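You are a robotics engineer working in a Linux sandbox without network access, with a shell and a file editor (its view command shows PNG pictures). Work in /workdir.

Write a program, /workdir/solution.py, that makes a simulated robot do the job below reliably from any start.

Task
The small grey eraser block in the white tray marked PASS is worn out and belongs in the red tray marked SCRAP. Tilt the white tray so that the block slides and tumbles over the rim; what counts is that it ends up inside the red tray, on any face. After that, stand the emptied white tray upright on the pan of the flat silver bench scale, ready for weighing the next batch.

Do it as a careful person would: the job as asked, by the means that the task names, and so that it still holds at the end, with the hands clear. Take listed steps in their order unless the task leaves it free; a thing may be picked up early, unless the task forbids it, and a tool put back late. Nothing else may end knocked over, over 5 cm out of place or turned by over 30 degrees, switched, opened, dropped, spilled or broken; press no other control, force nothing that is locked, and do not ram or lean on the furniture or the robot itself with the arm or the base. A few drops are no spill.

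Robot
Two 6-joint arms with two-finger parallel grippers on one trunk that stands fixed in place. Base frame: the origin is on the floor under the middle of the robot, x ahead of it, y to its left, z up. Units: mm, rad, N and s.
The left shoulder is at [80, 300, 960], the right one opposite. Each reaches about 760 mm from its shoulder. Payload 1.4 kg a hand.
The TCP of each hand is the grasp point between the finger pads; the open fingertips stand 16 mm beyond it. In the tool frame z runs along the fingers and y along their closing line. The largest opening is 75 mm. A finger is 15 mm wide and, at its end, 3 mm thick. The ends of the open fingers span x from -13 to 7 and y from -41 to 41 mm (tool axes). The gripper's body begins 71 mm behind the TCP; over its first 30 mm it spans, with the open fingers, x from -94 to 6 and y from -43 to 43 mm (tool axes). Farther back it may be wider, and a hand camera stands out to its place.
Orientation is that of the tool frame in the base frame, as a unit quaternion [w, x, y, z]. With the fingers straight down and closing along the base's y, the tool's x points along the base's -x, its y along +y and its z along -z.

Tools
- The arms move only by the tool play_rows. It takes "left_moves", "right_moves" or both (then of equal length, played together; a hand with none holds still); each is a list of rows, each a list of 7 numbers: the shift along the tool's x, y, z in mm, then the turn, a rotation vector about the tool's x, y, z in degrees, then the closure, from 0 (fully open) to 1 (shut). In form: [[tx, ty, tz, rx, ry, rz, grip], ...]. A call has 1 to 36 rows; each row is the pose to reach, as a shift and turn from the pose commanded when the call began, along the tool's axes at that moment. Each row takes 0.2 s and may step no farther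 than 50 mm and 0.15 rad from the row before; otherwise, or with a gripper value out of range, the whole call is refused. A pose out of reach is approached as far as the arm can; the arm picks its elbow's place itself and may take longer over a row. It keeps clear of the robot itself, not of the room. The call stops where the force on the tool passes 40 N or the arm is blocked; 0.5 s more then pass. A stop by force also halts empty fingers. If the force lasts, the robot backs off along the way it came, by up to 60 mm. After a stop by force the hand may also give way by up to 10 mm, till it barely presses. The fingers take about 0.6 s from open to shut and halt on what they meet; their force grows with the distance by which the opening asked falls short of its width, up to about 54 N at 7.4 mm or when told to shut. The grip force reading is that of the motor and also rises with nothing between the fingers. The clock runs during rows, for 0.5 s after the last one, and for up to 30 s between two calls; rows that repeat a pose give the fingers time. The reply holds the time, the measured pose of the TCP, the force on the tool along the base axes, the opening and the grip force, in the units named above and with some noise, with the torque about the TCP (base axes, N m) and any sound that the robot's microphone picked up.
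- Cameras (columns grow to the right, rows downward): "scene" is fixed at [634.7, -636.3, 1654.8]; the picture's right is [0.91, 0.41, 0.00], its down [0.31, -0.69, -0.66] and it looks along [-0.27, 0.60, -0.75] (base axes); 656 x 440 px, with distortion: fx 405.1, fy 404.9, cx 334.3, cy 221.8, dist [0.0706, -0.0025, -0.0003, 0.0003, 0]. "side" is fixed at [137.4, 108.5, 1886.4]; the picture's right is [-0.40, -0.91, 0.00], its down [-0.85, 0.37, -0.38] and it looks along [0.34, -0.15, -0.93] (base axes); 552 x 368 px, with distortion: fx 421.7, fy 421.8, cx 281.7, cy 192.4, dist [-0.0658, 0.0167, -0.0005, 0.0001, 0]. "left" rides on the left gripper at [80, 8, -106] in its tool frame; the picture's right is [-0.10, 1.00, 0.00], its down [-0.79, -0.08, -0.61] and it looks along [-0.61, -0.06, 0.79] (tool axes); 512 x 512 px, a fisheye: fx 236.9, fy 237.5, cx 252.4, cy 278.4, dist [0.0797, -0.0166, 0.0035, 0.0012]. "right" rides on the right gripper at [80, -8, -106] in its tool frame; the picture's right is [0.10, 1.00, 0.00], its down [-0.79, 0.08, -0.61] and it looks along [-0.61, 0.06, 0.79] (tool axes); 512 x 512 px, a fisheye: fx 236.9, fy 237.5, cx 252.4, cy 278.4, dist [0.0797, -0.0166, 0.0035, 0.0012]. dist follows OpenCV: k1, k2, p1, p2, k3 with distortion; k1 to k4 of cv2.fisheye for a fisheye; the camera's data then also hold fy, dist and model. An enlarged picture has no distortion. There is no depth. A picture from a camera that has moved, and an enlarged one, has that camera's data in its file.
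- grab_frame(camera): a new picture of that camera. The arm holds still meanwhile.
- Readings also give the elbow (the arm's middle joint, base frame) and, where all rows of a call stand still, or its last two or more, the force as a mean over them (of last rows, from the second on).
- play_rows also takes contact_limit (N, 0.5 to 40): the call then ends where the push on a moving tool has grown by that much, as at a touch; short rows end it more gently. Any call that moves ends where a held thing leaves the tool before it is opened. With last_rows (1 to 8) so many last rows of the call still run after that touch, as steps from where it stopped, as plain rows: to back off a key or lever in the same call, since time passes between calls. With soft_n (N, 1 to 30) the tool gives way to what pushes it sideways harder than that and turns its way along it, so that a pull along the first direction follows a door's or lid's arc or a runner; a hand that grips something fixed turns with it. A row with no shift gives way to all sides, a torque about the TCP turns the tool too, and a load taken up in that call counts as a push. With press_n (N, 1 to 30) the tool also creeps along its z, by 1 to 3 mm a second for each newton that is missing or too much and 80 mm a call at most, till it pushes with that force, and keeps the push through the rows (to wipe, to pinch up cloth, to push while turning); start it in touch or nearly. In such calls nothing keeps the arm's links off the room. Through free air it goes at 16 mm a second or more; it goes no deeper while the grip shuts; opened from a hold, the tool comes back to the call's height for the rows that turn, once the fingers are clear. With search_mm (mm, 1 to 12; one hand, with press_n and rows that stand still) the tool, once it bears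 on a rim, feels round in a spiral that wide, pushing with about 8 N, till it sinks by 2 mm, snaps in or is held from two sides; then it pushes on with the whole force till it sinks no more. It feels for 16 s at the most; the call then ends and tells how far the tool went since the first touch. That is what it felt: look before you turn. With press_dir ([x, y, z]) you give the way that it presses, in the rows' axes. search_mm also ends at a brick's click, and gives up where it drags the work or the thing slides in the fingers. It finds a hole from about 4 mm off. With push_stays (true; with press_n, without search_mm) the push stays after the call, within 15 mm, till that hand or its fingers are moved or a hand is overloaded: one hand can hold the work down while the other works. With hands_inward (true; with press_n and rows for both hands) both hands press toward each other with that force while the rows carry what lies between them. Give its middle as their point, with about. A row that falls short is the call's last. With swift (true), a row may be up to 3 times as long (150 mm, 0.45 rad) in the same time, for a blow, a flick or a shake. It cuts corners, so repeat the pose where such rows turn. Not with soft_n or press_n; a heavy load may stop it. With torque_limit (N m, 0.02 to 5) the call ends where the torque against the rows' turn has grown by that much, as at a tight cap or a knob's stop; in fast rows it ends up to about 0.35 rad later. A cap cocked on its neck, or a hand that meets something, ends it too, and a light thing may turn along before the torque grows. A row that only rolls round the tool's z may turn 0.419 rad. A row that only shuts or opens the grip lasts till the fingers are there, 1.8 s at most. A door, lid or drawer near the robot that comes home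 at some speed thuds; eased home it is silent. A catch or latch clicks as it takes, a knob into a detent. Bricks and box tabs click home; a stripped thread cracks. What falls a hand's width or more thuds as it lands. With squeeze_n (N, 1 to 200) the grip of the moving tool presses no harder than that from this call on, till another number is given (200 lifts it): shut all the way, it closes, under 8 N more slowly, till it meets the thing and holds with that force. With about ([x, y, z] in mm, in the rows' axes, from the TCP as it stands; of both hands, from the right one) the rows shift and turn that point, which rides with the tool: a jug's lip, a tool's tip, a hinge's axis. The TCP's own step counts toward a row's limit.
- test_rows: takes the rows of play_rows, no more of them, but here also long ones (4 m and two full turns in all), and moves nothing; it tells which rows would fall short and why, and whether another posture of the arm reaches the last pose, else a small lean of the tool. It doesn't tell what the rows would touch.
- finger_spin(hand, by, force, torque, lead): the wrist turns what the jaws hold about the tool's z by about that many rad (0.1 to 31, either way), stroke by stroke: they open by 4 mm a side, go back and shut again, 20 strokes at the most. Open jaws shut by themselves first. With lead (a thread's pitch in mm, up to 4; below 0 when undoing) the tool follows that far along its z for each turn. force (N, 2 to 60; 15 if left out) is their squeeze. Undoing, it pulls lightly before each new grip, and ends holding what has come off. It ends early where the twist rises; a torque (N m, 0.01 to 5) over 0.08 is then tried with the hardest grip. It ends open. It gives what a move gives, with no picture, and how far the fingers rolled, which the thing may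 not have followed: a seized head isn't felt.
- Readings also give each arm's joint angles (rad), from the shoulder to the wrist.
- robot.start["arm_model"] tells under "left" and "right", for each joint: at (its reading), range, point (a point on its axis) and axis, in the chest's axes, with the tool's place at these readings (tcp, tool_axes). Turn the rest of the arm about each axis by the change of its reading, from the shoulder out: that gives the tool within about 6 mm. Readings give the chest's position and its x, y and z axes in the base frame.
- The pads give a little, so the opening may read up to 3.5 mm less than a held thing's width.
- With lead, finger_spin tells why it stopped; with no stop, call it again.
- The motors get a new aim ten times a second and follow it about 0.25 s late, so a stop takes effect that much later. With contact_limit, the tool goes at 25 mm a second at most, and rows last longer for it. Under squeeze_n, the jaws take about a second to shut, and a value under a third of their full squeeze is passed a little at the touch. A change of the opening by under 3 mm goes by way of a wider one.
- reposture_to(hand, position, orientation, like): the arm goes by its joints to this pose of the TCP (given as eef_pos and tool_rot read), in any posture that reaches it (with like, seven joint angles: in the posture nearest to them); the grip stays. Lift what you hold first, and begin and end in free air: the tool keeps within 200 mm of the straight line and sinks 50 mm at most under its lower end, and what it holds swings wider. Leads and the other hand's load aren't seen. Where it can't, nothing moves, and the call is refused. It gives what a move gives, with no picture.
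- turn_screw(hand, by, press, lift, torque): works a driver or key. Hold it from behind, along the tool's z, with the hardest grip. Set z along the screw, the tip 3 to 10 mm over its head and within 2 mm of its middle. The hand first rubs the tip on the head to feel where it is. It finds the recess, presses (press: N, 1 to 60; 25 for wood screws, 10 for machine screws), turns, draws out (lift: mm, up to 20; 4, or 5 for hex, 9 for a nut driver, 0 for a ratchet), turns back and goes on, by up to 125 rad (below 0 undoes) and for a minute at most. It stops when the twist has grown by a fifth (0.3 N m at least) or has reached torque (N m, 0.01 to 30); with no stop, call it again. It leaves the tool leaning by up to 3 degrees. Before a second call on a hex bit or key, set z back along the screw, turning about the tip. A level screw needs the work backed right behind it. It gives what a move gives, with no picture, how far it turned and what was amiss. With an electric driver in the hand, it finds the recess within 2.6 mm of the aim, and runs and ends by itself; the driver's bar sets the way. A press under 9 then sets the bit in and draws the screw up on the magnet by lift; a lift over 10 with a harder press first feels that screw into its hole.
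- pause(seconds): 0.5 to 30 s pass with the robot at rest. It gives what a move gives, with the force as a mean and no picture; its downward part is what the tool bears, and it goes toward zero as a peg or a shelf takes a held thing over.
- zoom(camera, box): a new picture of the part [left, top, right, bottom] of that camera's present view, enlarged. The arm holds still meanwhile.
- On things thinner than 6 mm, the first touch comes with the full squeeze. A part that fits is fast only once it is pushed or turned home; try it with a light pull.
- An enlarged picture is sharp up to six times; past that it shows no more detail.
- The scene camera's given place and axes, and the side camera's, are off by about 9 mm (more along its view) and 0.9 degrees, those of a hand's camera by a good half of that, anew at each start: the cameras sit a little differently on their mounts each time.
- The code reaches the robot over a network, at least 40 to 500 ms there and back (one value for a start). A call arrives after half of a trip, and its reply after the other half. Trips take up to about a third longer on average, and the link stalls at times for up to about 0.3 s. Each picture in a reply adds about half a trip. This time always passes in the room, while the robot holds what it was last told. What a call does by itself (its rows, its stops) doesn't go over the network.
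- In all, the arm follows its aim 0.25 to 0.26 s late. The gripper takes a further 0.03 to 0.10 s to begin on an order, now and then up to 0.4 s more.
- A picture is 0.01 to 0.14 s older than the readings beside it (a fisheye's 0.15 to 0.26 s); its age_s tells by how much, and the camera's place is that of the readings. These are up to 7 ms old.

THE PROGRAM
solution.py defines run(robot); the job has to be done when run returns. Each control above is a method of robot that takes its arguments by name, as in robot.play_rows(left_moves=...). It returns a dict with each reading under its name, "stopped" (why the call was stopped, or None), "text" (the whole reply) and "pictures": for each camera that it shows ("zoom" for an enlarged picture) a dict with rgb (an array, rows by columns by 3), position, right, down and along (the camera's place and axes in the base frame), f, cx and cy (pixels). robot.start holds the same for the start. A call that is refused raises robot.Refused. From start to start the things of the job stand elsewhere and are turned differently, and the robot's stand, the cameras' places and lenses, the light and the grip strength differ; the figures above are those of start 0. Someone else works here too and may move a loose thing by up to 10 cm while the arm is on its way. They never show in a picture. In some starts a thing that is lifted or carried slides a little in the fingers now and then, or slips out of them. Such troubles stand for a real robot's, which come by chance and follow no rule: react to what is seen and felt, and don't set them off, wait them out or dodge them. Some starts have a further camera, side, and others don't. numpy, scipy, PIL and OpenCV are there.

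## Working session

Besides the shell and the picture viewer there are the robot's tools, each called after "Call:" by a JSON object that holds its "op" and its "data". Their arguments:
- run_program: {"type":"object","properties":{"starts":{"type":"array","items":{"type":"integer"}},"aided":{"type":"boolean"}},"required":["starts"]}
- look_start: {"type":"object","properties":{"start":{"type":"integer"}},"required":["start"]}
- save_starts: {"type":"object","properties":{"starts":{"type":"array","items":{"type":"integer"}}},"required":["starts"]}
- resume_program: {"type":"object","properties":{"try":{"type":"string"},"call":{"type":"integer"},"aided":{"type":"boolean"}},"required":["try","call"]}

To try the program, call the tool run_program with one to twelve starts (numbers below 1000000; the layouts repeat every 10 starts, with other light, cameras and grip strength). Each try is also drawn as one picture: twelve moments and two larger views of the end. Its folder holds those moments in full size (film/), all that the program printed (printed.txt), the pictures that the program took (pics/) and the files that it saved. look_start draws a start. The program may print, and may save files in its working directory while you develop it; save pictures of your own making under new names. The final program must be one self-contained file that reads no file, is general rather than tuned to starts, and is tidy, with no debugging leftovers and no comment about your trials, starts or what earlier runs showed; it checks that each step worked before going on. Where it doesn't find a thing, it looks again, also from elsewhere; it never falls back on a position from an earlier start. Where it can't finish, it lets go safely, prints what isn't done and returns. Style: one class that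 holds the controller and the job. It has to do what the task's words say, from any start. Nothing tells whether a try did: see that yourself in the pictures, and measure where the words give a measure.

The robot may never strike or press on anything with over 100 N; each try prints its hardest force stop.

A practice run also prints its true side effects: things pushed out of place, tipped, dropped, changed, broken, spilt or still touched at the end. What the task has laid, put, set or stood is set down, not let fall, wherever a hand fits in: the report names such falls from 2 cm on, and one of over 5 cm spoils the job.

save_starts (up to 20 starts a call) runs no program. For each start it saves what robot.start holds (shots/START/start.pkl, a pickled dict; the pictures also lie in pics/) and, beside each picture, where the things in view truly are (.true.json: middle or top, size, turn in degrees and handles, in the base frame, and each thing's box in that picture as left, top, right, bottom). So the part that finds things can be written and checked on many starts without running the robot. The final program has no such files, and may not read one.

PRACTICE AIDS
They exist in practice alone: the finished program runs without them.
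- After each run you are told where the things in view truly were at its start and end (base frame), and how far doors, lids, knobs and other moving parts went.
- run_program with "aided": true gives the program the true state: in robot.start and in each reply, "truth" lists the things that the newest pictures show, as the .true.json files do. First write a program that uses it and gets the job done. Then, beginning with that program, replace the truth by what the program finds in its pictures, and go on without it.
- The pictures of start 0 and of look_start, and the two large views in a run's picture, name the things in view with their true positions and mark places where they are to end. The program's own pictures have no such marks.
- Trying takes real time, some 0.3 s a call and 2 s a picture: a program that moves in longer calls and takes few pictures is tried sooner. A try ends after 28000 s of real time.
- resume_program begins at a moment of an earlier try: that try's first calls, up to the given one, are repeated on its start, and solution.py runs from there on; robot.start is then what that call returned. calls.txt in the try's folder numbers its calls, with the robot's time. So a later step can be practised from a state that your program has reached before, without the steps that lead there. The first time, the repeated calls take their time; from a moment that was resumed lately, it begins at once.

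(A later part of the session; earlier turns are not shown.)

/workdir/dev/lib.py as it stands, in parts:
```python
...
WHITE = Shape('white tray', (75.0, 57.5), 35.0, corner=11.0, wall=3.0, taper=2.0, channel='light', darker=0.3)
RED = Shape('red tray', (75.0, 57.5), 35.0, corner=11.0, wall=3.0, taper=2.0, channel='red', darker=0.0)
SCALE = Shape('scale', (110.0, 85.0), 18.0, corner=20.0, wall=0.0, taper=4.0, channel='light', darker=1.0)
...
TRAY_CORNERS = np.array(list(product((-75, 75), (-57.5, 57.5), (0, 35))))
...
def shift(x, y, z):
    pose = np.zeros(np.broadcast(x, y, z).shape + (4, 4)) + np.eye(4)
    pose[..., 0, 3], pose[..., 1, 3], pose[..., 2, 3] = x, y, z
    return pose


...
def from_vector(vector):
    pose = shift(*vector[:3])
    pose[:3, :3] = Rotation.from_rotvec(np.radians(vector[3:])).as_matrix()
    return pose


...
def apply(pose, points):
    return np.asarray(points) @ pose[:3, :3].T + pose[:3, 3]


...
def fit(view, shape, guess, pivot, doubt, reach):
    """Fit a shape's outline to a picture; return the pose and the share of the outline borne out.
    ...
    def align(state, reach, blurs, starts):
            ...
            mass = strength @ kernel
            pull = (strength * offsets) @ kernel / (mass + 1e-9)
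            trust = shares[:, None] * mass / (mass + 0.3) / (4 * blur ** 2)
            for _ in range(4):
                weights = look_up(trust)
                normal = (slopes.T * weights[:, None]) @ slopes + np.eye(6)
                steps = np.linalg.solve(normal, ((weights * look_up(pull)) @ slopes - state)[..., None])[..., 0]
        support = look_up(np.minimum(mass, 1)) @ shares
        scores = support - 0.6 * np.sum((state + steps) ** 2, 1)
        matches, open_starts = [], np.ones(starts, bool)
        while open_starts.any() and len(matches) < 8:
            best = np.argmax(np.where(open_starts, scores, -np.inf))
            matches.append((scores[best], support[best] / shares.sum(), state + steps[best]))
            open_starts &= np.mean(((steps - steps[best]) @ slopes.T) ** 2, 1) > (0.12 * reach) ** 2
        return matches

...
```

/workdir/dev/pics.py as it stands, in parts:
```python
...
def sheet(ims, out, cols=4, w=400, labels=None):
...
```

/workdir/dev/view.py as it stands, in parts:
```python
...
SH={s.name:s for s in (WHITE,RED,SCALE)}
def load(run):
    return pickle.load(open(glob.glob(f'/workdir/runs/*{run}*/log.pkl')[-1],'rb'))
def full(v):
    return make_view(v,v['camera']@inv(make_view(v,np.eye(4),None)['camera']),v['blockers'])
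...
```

View /tmp/a.png

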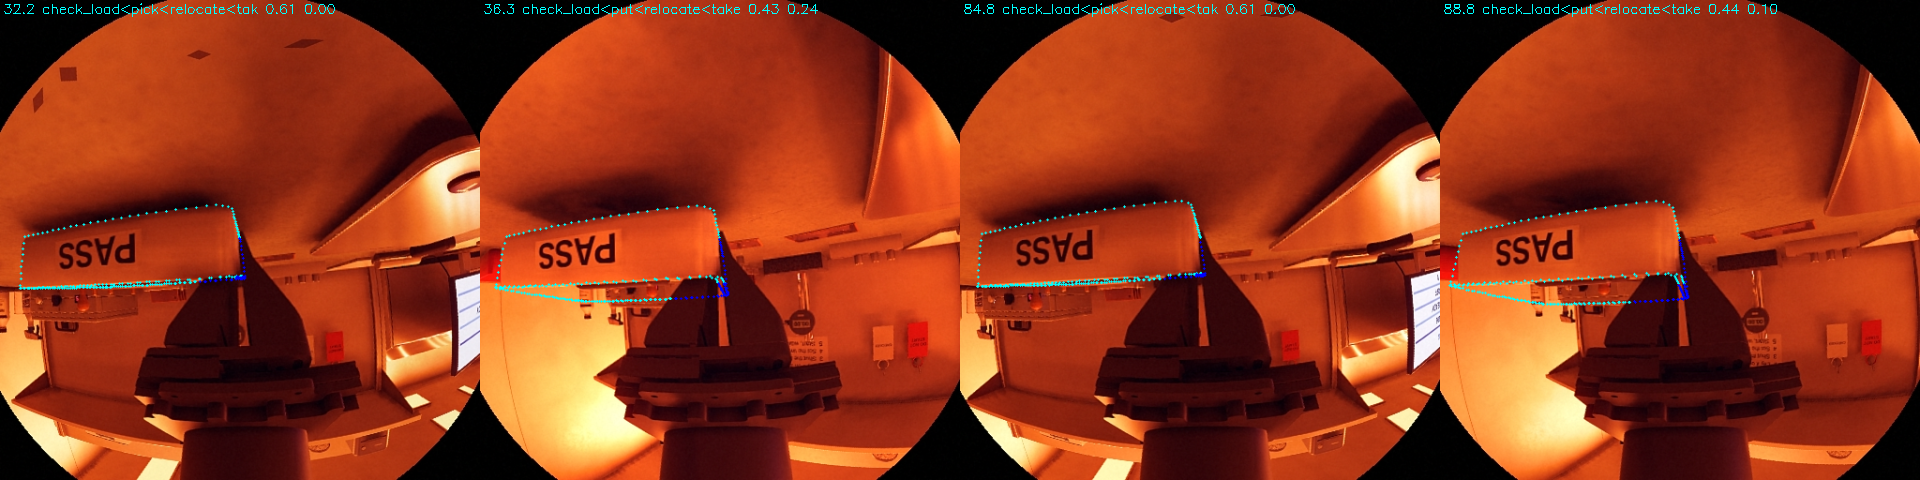

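```bash
cd /workdir && cat /tmp/v6.py; ls runs; cat dev/sum.py
```

```text
exec(open('/workdir/dev/view.py').read().split("if __name__")[0])
old=fit
exec(open('/workdir/dev/lib.py').read()); SH={s.name:s for s in (WHITE,RED,SCALE)}
import time
rng=np.random.default_rng(1); ims=[];lab=[]
def dist(a,b): return norm(apply(a,TRAY_CORNERS)-apply(b,TRAY_CORNERS),axis=1).max()
tot=[]
for run in ('010_start0','010_start19','010_start23','010_start26','010_start35'):
    L=load(run)['log']; out=[]
    E=[e for e in L if e['kind']=='fit' and e['shape']=='white tray' and not e['where'].startswith('find')]
    for e in E[:22 if run!='010_start35' else 14]:
        v=full(e['view']); t=time.time()
        b=fit(v,WHITE,e['guess'],e['pivot'],*((e['doubt'],e['reach']) if e['where'][0]=='c' else (np.repeat((18,3.5),3),62))); d=dist(b[0],e['pose']); dt=time.time()-t
        out.append(f"{e['where'][0]}{b[1]:.2f}"+(f"({d:.0f})" if d>3 else ''))
        if d>4 and len(ims)<12 and e['support']>.3: ims+= [drawfit(e),drawfit(e,pose=b[0])]; lab+=[f"{run[9:]} {e['t']} {e['support']:.2f}",f"{b[1]:.2f}"]
        if e['where'][0]=='s' and b[1]>.45:
            ok=[]
            for r in (30,45,60):
                n=0
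                for a in range(0,360,90):
                    g=shift(r*np.cos(np.radians(a)),r*np.sin(np.radians(a)),rng.normal()*6)@b[0]@from_vector(np.r_[0,0,0,rng.normal(size=3)*2.5])
                    n+=dist(fit(v,WHITE,g,e['pivot'],np.repeat((18,3.5),3),62)[0],b[0])<5
                ok.append(n)
            tot.append(ok)
    print(run,' '.join(out),round(dt,2))
print(np.array(tot).T)
sheet([cv2.resize(i[40:340,:420],None,fx=1,fy=1) for i in ims],'/tmp/a.png',cols=4,w=420,labels=lab)
002_start3
003_start7
004_start7
005_start7
006_start0
006_start16
006_start4
008_start0
008_start13
008_start25
009_start0
010_start0
010_start19
010_start23
010_start26
010_start35
010_start4
011_start40
011_start42
011_start44
011_start45
012_start43
012_start46
012_start47
012_start48
012_start49
012_start50
012_start52
012_start53
012_start54
012_start55
013_start44
013_start47
013_start55
import sys,glob,re
for run in sys.argv[1:]:
  for d in sorted(glob.glob(f'/workdir/runs/*{run}*')):
    print('==',d.split('/')[-1]); out=[]; last=None
    try: lines=open(d+'/trace.txt').read().split('\n')
    except OSError: continue
    for l in lines:
        m=re.match(r'(\S+) fit (\w+)( tray)? (\S+) sup (\S+) like (\S+) at (\[.*?\]) moved (\[.*?\]) (\[.*?\])',l)
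        if m:
            import numpy as np
            mv=np.linalg.norm(np.array(m[8][1:-1].split(),float)); ro=np.linalg.norm(np.array(m[9][1:-1].split(),float))
            w=m[4].split('<'); k={'find':'F','sight':'S','check_load':'C'}.get(w[0],w[0])
            if k=='F' and w[1]=='survey' and m[2]=='scale' and last!=m[1]: print(' '.join(out)); out=[f'[{m[1]}]']; last=m[1]
            out.append(f'{k}{m[2][0]}:{m[5][1:]}'+('' if k=='C' or m[6]=='1.00' else f'*{m[6][1:]}')+('' if k=='F' else f'({mv:.0f},{ro:.0f})'))
        elif l.startswith('PRINT'): out.append('<<'+l[6:90]+'>>')
    print(' '.join(out))
```

```bash
cd /workdir && sed -i 's/        scores = support - 0.6 \* np.sum((state + steps) \*\* 2, 1)/        scores = support - CHANCE * shares.sum() - 0.6 * np.sum((state + steps) ** 2, 1)/' dev/lib.py && cat > /tmp/v7.py <<'EOF'
exec(open('/workdir/dev/view.py').read().split("if __name__")[0])
exec(open('/workdir/dev/lib.py').read()); SH={s.name:s for s in (WHITE,RED,SCALE)}
def dist(a,b): return norm(apply(a,TRAY_CORNERS)-apply(b,TRAY_CORNERS),axis=1).max()
vals=(0,.2,.35,.5); tot={c:[] for c in vals}
for run in sys.argv[1:]:
    L=load(run)['log']
    E=[e for e in L if e['kind']=='fit' and e['where'].startswith('check')]
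    for e in E:
        v=full(e['view']); res=[]
        ref=e['pose'] if dist(e['pose'],e['guess'])<12 else e['guess']
        for CHANCE in vals:
            rng=np.random.default_rng(1); ds=[]
            for k in range(4):
                g=e['guess'] if k==0 else e['pivot']@from_vector(rng.normal(size=6)*[3,1,3,1,5,1])@inv(e['pivot'])@ref
                ds.append(dist(fit(v,WHITE,g,e['pivot'],e['doubt'],e['reach'])[0],ref))
            tot[CHANCE]+=ds; res.append(np.round(ds).astype(int).tolist())
        if np.max(res)>7: print(run,e['t'],e['where'][11:30],round(e['support'],2),round(dist(e['pose'],e['guess'])),res,flush=True)
print({c:(len(d),int(np.sum(np.array(d)>7)),np.median(d).round(1)) for c,d in tot.items()})
EOF
export OMP_NUM_THREADS=1; (timeout 560 python3 /tmp/v7.py 013_start44 013_start55 012_start43 012_start46 012_start48 011_start42 > /tmp/o1.txt &  timeout 560 python3 /tmp/v7.py 013_start47 012_start49 012_start50 012_start52 012_start53 012_start54 > /tmp/o2.txt; wait); cat /tmp/o1.txt /tmp/o2.txt
```

```text
013_start44 36.3 put<relocate<take_s 0.43 17 [[17, 3, 20, 3], [3, 3, 3, 3], [3, 3, 3, 3], [2, 5, 2, 2]]
013_start44 88.8 put<relocate<take_s 0.44 23 [[23, 6, 20, 1], [3, 6, 3, 3], [3, 6, 5, 3], [3, 6, 5, 3]]
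013_start44 138.2 pick<relocate<take_ 0.42 5 [[0, 6, 2, 1], [0, 6, 2, 1], [4, 10, 7, 6], [4, 10, 7, 6]]
013_start44 143.0 put<relocate<take_s 0.5 3 [[0, 9, 1, 2], [0, 9, 1, 2], [0, 9, 1, 2], [5, 9, 1, 3]]
013_start44 180.1 pick<pour<take_step 0.58 4 [[0, 1, 1, 1], [0, 1, 1, 1], [0, 1, 1, 1], [3, 8, 4, 1]]
013_start44 186.9 pour<take_step 0.49 4 [[0, 3, 1, 1], [0, 3, 1, 1], [11, 6, 1, 1], [11, 6, 1, 1]]
013_start44 248.1 pick<weigh<take_ste 0.47 3 [[0, 7, 15, 8], [0, 7, 1, 1], [7, 7, 6, 4], [7, 7, 6, 4]]
013_start44 254.0 put<weigh<take_step 0.56 3 [[0, 2, 2, 1], [0, 2, 2, 1], [0, 2, 2, 1], [4, 10, 4, 1]]
013_start55 63.3 put<pour<take_step 0.58 18 [[18, 18, 18, 18], [18, 18, 18, 18], [18, 18, 18, 18], [18, 18, 18, 18]]
012_start43 30.5 pick<pour<empty_tra 0.53 9 [[0, 3, 2, 1], [0, 3, 2, 1], [0, 3, 2, 1], [13, 2, 2, 1]]
012_start46 26.6 pick<pour<empty_tra 0.57 2 [[0, 0, 2, 1], [0, 0, 2, 1], [0, 0, 2, 1], [0, 9, 2, 1]]
012_start46 32.9 pour<empty_tray 0.52 5 [[0, 1, 2, 2], [0, 1, 2, 2], [14, 8, 2, 12], [14, 8, 2, 12]]
012_start46 36.9 pour<empty_tray 0.51 1 [[0, 0, 1, 1], [0, 0, 1, 1], [13, 8, 10, 12], [13, 8, 10, 12]]
012_start46 95.2 weigh_tray 0.52 8 [[0, 1, 2, 1], [0, 1, 2, 1], [0, 1, 2, 1], [0, 12, 4, 6]]
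012_start46 96.4 put<weigh_tray 0.52 1 [[0, 0, 1, 0], [0, 0, 1, 0], [0, 0, 1, 0], [4, 12, 3, 6]]
012_start48 36.4 pour<empty_tray 0.49 1 [[0, 1, 1, 0], [0, 1, 1, 0], [11, 9, 1, 0], [11, 9, 1, 0]]
012_start48 40.9 pour<empty_tray 0.51 1 [[0, 2, 0, 0], [0, 2, 0, 0], [0, 2, 0, 14], [0, 2, 0, 14]]
012_start48 60.0 put<pour<empty_tray 0.56 4 [[0, 1, 2, 2], [0, 1, 2, 2], [0, 1, 2, 2], [8, 1, 2, 2]]
011_start42 92.8 pick<pour<empty_tra 0.53 8 [[0, 1, 3, 2], [0, 1, 3, 2], [0, 1, 3, 2], [29, 1, 3, 5]]
011_start42 122.0 put<pour<empty_tray 0.47 16 [[16, 16, 15, 15], [16, 16, 15, 15], [16, 16, 15, 15], [9, 16, 8, 15]]
{0: (200, 15, np.float64(0.7)), 0.2: (200, 9, np.float64(0.7)), 0.35: (200, 23, np.float64(0.8)), 0.5: (200, 31, np.float64(1.2))}
013_start47 34.0 pick<pour<take_step 0.49 4 [[0, 2, 0, 0], [0, 2, 0, 0], [7, 11, 9, 0], [7, 11, 9, 0]]
013_start47 66.5 put<pour<take_step 0.49 14 [[14, 15, 15, 14], [14, 15, 15, 14], [14, 15, 14, 14], [14, 19, 14, 14]]
013_start47 101.6 pick<weigh<take_ste 0.55 2 [[0, 2, 1, 0], [0, 2, 1, 0], [1, 2, 1, 0], [7, 7, 9, 7]]
013_start47 105.4 weigh<take_step 0.53 8 [[0, 4, 3, 3], [0, 4, 3, 3], [0, 4, 3, 3], [10, 11, 3, 9]]
013_start47 106.9 put<weigh<take_step 0.53 2 [[0, 1, 3, 1], [0, 1, 3, 1], [0, 1, 2, 1], [12, 14, 12, 12]]
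013_start47 141.8 pick<weigh<take_ste 0.52 8 [[0, 3, 6, 0], [0, 3, 6, 0], [0, 3, 6, 0], [8, 3, 1, 0]]
012_start50 30.5 pick<pour<empty_tra 0.58 6 [[0, 1, 3, 2], [0, 1, 3, 2], [0, 1, 3, 2], [5, 11, 3, 5]]
012_start50 63.9 put<pour<empty_tray 0.56 14 [[14, 14, 14, 14], [14, 14, 14, 14], [14, 14, 14, 14], [14, 14, 14, 14]]
012_start53 36.5 pour<empty_tray 0.52 9 [[0, 0, 2, 1], [0, 0, 1, 1], [0, 6, 8, 1], [0, 6, 8, 1]]
012_start54 79.8 pour<empty_tray 0.52 4 [[0, 2, 1, 0], [0, 2, 0, 0], [12, 2, 10, 0], [12, 8, 10, 0]]
012_start54 104.0 put<pour<empty_tray 0.54 3 [[0, 0, 1, 1], [0, 0, 1, 1], [0, 0, 1, 1], [8, 8, 3, 1]]
012_start54 145.1 weigh_tray 0.54 5 [[0, 1, 1, 1], [0, 1, 1, 1], [0, 1, 2, 1], [8, 6, 4, 1]]
012_start54 146.6 put<weigh_tray 0.54 1 [[0, 0, 1, 0], [0, 0, 1, 0], [0, 0, 1, 0], [3, 11, 3, 0]]
{0: (200, 8, np.float64(0.6)), 0.2: (200, 8, np.float64(0.6)), 0.35: (200, 14, np.float64(0.6)), 0.5: (200, 32, np.float64(0.9))}
```

```bash
cd /workdir && cat > /tmp/v8.py <<'EOF'
exec(open('/workdir/dev/view.py').read().split("if __name__")[0])
exec(open('/workdir/dev/lib.py').read()); SH={s.name:s for s in (WHITE,RED,SCALE)}
def dist(a,b): return norm(apply(a,TRAY_CORNERS)-apply(b,TRAY_CORNERS),axis=1).max()
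vals=(0,.18); tot={c:[] for c in vals}
for run in sys.argv[1:]:
    L=load(run)['log']
    E=[e for e in L if e['kind']=='fit' and not e['where'].startswith('check') and e['support']>.4]
    for e in E:
        v=full(e['view']); res=[]; ref=e['pose']; s=e['where'][0]=='s'
        for CHANCE in vals:
            rng=np.random.default_rng(1); ds=[]
            for k in range(3):
                g=e['guess'] if k==0 else shift(*rng.normal(size=3)*([18,18,5] if s else [4,4,3]))@ref@from_vector(rng.normal(size=6)*[0,0,0,2,2,3]*(1 if s else .5))
                ds.append(dist(fit(v,SH[e['shape']],g,e['pivot'],*((np.repeat((16,3.5),3),58) if s else (e['doubt'],e['reach'])))[0],ref))
            tot[CHANCE]+=ds; res.append(np.round(ds).astype(int).tolist())
        if np.abs(np.subtract(*res)).max()>5: print(run,e['t'],e['shape'],e['where'][:30],round(e['support'],2),res,flush=True)
print({c:(len(d),int(np.sum(np.array(d)>10)),np.median(d).round(1)) for c,d in tot.items()})
EOF
export OMP_NUM_THREADS=1; (timeout 560 python3 /tmp/v8.py 013_start44 013_start55 012_start43 012_start46 012_start48 011_start42 > /tmp/o1.txt &  timeout 560 python3 /tmp/v8.py 013_start47 012_start49 012_start50 012_start52 012_start53 012_start54 > /tmp/o2.txt; wait); cat /tmp/o1.txt /tmp/o2.txt; python3 dev/sum.py 013_start47 013_start55
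```

```text
013_start44 252.6 scale sight<sight<sight_goal<weigh<t 0.7 [[17, 47, 11], [17, 47, 4]]
013_start55 101.7 scale sight<sight<sight_goal<weigh<t 0.59 [[10, 8, 19], [2, 8, 0]]
012_start46 95.2 scale sight<sight<sight_goal<weigh_t 0.62 [[3, 13, 18], [3, 13, 6]]
011_start42 160.9 scale sight<sight<sight_goal<weigh_t 0.73 [[0, 8, 19], [0, 8, 4]]
{0: (375, 15, np.float64(0.7)), 0.18: (375, 10, np.float64(0.7))}
012_start50 102.1 scale sight<sight<sight_goal<weigh_t 0.67 [[0, 13, 13], [13, 13, 13]]
012_start50 135.7 scale sight<sight<sight_goal<weigh_t 0.79 [[18, 6, 17], [5, 6, 17]]
012_start54 145.1 scale sight<sight<sight_goal<weigh_t 0.67 [[1, 21, 16], [1, 9, 4]]
{0: (354, 19, np.float64(0.7)), 0.18: (354, 17, np.float64(0.7))}
== 013_start47

[9.6] Fs:.77 Fr:.86 Fw:.83 Sw:.68(10,3) Sw:.55(2,1) Cw:.49(3,1) Cw:.51(3,1) Sr:.66(2,3) Cw:.53(5,1) Sr:.90(4,1) Cw:.49(13,2)
[79.1] Fs:.77 Fr:.87 Fw:.80 Sw:.52(21,3) Sw:.55(2,1) Cw:.55(1,0) Cw:.53(7,1) Ss:.66*.45(17,3) Cw:.53(2,0)
[116.5] Fs:.65 Fr:.86 Fw:.23 Fw:.21 Fw:.83 Sw:.42(13,4) Sw:.49(3,0) Cw:.52(6,1) Cw:.54(0,0) Ss:.59*.45(13,1) Cw:.54(1,0)
[156.8] Fs:.63 Fr:.86 Fw:.23 Fw:.63 <<Done.>>
== 013_start55

[9.3] Fs:.75 Fr:.77 Fw:.80 Sw:.71(3,1) Sw:.57(2,0) Cw:.57(2,1) Cw:.53(2,2) Sr:.75(12,1) Cw:.51(1,0) Sr:.86(3,1) Cw:.58(12,7)
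[74.8] Fs:.75 Fr:.78 Fw:.77 Sw:.52(19,3) Sw:.54(4,0) Cw:.59(7,4) Cw:.59(7,1) Ss:.59*.45(7,1) Cw:.59(1,0)
[112.0] Fs:.68 Fr:.79 Fw:.21 Fw:.21*.23 Fw:.79 <<Done.>>
```

```bash
cd /workdir && grep -v "pic " runs/013_start47/trace.txt | cut -c1-230 | awk '$1>78 || /offsets/' | grep -v "settle\|park"; tail -1 runs/013_start47/trace.txt;  python3 dev/view.py 013_start47 'find|sight_goal' 100 160
```

```text
79.1 fit scale find<survey sup 0.77 like 1.00 at [498.2 187.8 901.6] moved [-0.3  2.2 -4.2] [ 0.5 -0.3 -0.4]
79.1 fit red tray find<survey sup 0.87 like 1.00 at [ 512.  -378.4  906. ] moved [-1.1  2.3 -9.7] [ 0.5 -0.2  0.1]
79.1 block find<survey [11.6 24. ]
79.1 fit white tray find<survey sup 0.80 like 1.00 at [520.4 -48.1 909.2] moved [-0.3  3.3 -4.8] [-0.6 -0.4 -0.3]
79.1 block find<survey None
90.3 play_rows move<move_tool<pick<weigh<take_step left n=19 at [470.2, 30.1, 996.4] F [-1.2, 1.7, -0.6] gap 38.0 0.1 
90.3 fit white tray sight<sight<pick<weigh<take_step sup 0.52 like 1.00 at [522.9 -44.4 900. ] moved [ 17.9   3.8 -10.9] [ 0.7  2.1 -1.6] narrow 0.36
90.3 block pick<weigh<take_step None
95.0 fit white tray sight<sight<pick<weigh<take_step sup 0.55 like 1.00 at [525.1 -44.6 900.3] moved [0.9 1.1 0.6] [0.6 0.2 1. ] narrow 0.55
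100.1 play_rows move<set_fingers<pick<weigh<take_step left n=3 at [494.7, 33.3, 918.5] F [-0.1, 0.7, 2.0] gap 2.3 57.1 
101.6 fit white tray check_load<pick<weigh<take_step sup 0.55 like 0.26 at [519.6 -40.5 908.6] moved [-0.3 -1.   0.7] [-0.  -0.4 -0.1]
105.4 play_rows move<follow<carry<weigh<take_step left n=13 at [474.6, 258.3, 954.7] F [4.6, -1.8, 0.6] gap 2.3 56.5 
105.4 fit white tray check_load<weigh<take_step sup 0.53 like 0.10 at [512.4 186.2 935.4] moved [6.6 0.7 0.2] [0.2 0.2 0.9]
105.4 fit scale sight<sight<sight_goal<weigh<take_step sup 0.66 like 0.45 at [501.8 188.6 904.6] moved [13.9 -3.7  8.2] [-1.  -2.6  0.7] narrow 0.66
106.9 play_rows move<move_tool<put<weigh<take_step left n=1 at [479.3, 257.1, 957.7] F [4.7, -1.9, 0.1] gap 2.3 56.9 
106.9 fit white tray check_load<put<weigh<take_step sup 0.53 like 0.17 at [516.8 191.6 936.4] moved [ 1.9 -0.9 -0.5] [-0.2 -0.3 -0. ]
112.5 play_rows move<set_fingers<lower<put<weigh<take_step left n=3 at [480.6, 255.3, 939.6] F [-2.3, -0.1, 1.5] gap 37.3 0.0 
116.5 fit scale find<survey sup 0.65 like 1.00 at [498.5 187.  902.1] moved [-0.5  3.1 -4.8] [ 0.5 -0.2 -0.2]
116.5 fit red tray find<survey sup 0.86 like 1.00 at [ 512.1 -378.5  906.3] moved [-0.4  1.5 -5. ] [0.9 0.1 0. ]
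116.5 block find<survey [11.8 24. ]
116.5 fit white tray find<survey sup 0.23 like 1.00 at [316.5 -72.2 887.5] moved [-1.4  2.5 -6.1] [ 0.2 -0.5  0. ]
116.5 fit white tray find<survey sup 0.21 like 1.00 at [312.9 169.5 886.1] moved [ 0.1  2.5 -4.7] [ 0.3 -0.9 -0.4]
116.5 fit white tray find<survey sup 0.83 like 1.00 at [492.9 185.3 924.3] moved [ 2.3 -4.9  7.6] [-0.7  0.1 -0.2]
116.5 block find<survey None
128.9 play_rows move<move_tool<pick<weigh<take_step left n=10 at [465.1, 257.2, 1006.7] F [-0.1, -0.7, 1.3] gap 37.3 0.2 
128.9 fit white tray sight<sight<pick<weigh<take_step sup 0.42 like 1.00 at [508.7 183.1 915.5] moved [11.3  1.8 -6.1] [0.7 2.2 3.8] narrow 0.42
128.9 block pick<weigh<take_step None
134.3 fit white tray sight<sight<pick<weigh<take_step sup 0.49 like 1.00 at [512.5 181.3 915.2] moved [ 2.4  0.4 -1.4] [-0.  -0.   0.2] narrow 0.49
140.3 play_rows move<set_fingers<pick<weigh<take_step left n=3 at [479.8, 253.2, 933.2] F [-0.1, -0.6, 2.0] gap 2.3 56.8 
141.8 fit white tray check_load<pick<weigh<take_step sup 0.52 like 0.13 at [511.7 182.  928.4] moved [ 5.8 -0.2  2.2] [0.4 0.6 0.8]
144.0 play_rows move<follow<carry<weigh<take_step left n=5 at [474.0, 262.8, 954.2] F [-2.2, -0.6, -1.4] gap 2.3 57.3 
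144.0 fit white tray check_load<weigh<take_step sup 0.54 like 0.04 at [512.  189.7 937.7] moved [ 0.3 -0.2 -0.2] [ 0.1 -0.   0.4]
144.0 fit scale sight<sight<sight_goal<weigh<take_step sup 0.59 like 0.45 at [511.3 180.9 897.9] moved [ 9.9 -7.6 -2.6] [-0.2 -0.9  0.8] narrow 0.59
145.5 play_rows move<move_tool<put<weigh<take_step left n=1 at [481.5, 258.9, 948.0] F [-4.1, 2.7, -0.5] gap 2.3 57.2 
145.5 fit white tray check_load<put<weigh<take_step sup 0.54 like 0.05 at [518.9 186.2 933. ] moved [-0.7  0.5  0.6] [0.1 0.1 0.1]
152.4 play_rows move<set_fingers<lower<put<weigh<take_step left n=3 at [493.8, 254.0, 930.0] F [-0.8, 0.1, 1.9] gap 37.3 0.1 
156.8 fit scale find<survey sup 0.63 like 1.00 at [498.  190.3 900.9] moved [-0.6  5.2 -5. ] [-0.8 -0.1 -0.1]
156.8 fit red tray find<survey sup 0.86 like 1.00 at [ 512.1 -378.6  906.4] moved [-0.3  1.2 -5. ] [0.9 0.  0.1]
156.8 block find<survey [ 8.7 24. ]
156.8 fit white tray find<survey sup 0.23 like 1.00 at [316.2 -72.1 887.1] moved [-1.5  2.  -6.3] [ 0.2 -0.5 -0.1]
156.8 fit white tray find<survey sup 0.63 like 1.00 at [522.  186.2 922.7] moved [ 0.9  2.9 -3.6] [-0.9 -0.7 -0.6]
156.8 block find<survey None
PRINT Done.
offsets [array([ 0. , -0.1, -0.7, -1.5,  0.6,  0.1]), array([-0. , -0.3, -0. ,  3.1,  1.6, -0.5])] errors {'scene': [array([-22.1,  -2.8]), array([-21.1,  -5.8]), array([ 6. , -4.3]), array([ 4.3, -0.5]), array([13.9, -8.1])], 'si
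offsets [array([ 0. , -0.1, -0.7, -1.5,  0.6,  0.1]), array([-0. , -0.3, -0. ,  3.1,  1.6, -0.5])] errors {'scene': [array([-22.1,  -2.8]), array([-21.1,  -5.8]), array([ 6. , -4.3]), array([ 4.3, -0.5]), array([13.9, -8.1])], 'side': [array([15.5, -4.6])], 'left': [], 'right': []} cpu 36
```

View /tmp/a.png

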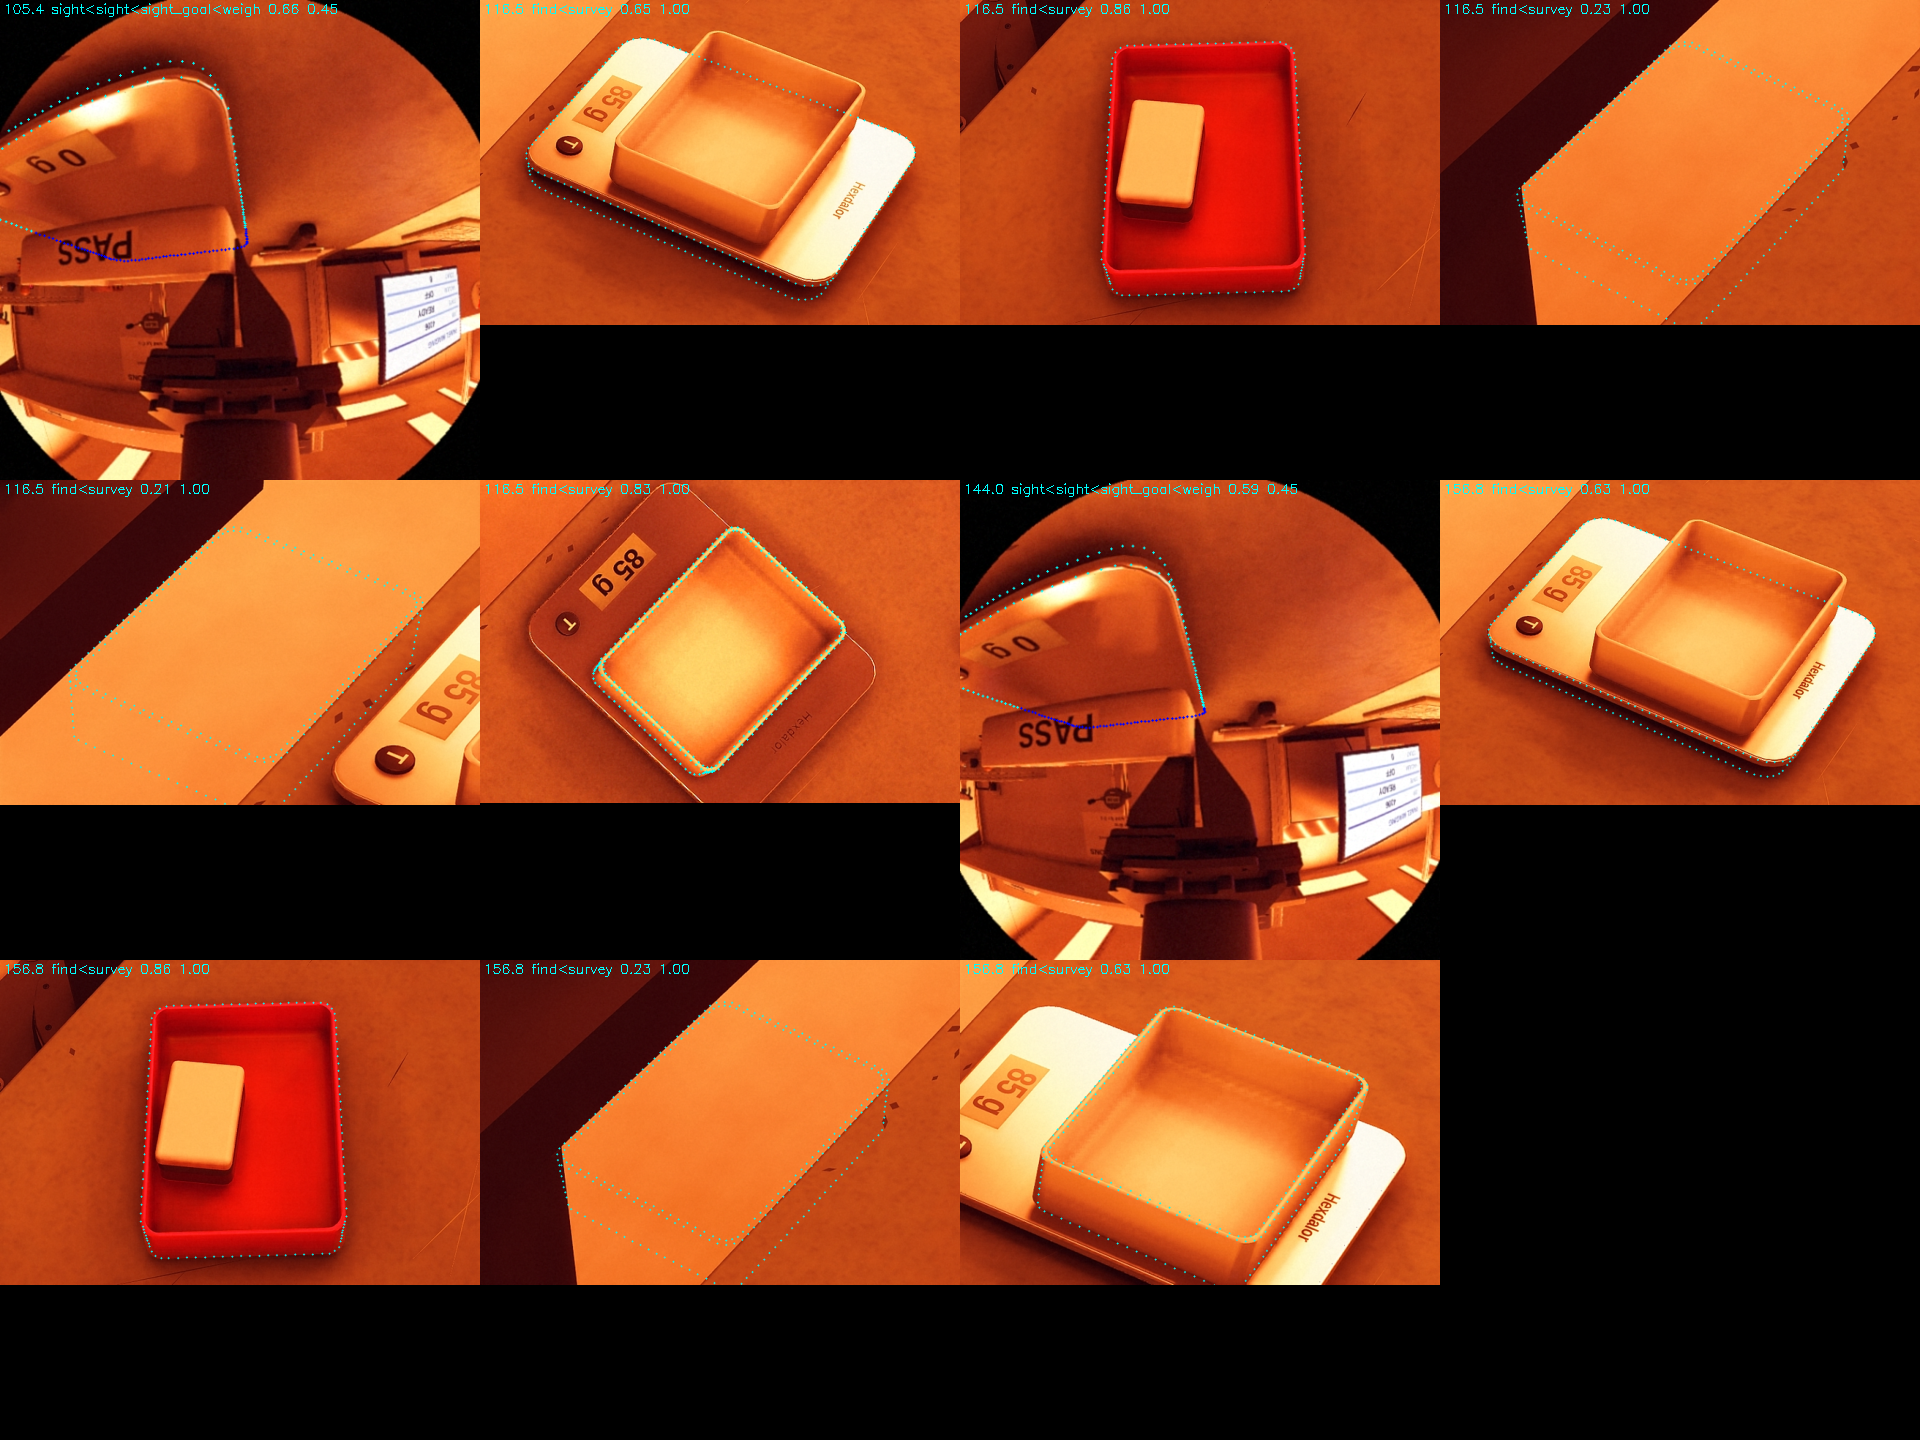

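```bash
cd /workdir && cat > /tmp/s1.py <<'EOF'
exec(open('/workdir/dev/view.py').read().split("if __name__")[0])
ims=[]
for run in ('013_start47','013_start55','012_start50','012_start54'):
    L=load(run)['log']
    e=[e for e in L if e['kind']=='fit' and e['shape']=='scale' and e['where'].startswith('sight')][0]
    im=e['view']['rgb'].copy(); im=(255*(im/255.)**.6).astype(np.uint8)
    ims.append(cv2.resize(im[20:300,0:400],None,fx=2,fy=2,interpolation=cv2.INTER_CUBIC))
sheet(ims,'/tmp/a.png',cols=2,w=800,labels=['']*4)
EOF
python3 /tmp/s1.py
```

```text
(no output)
```

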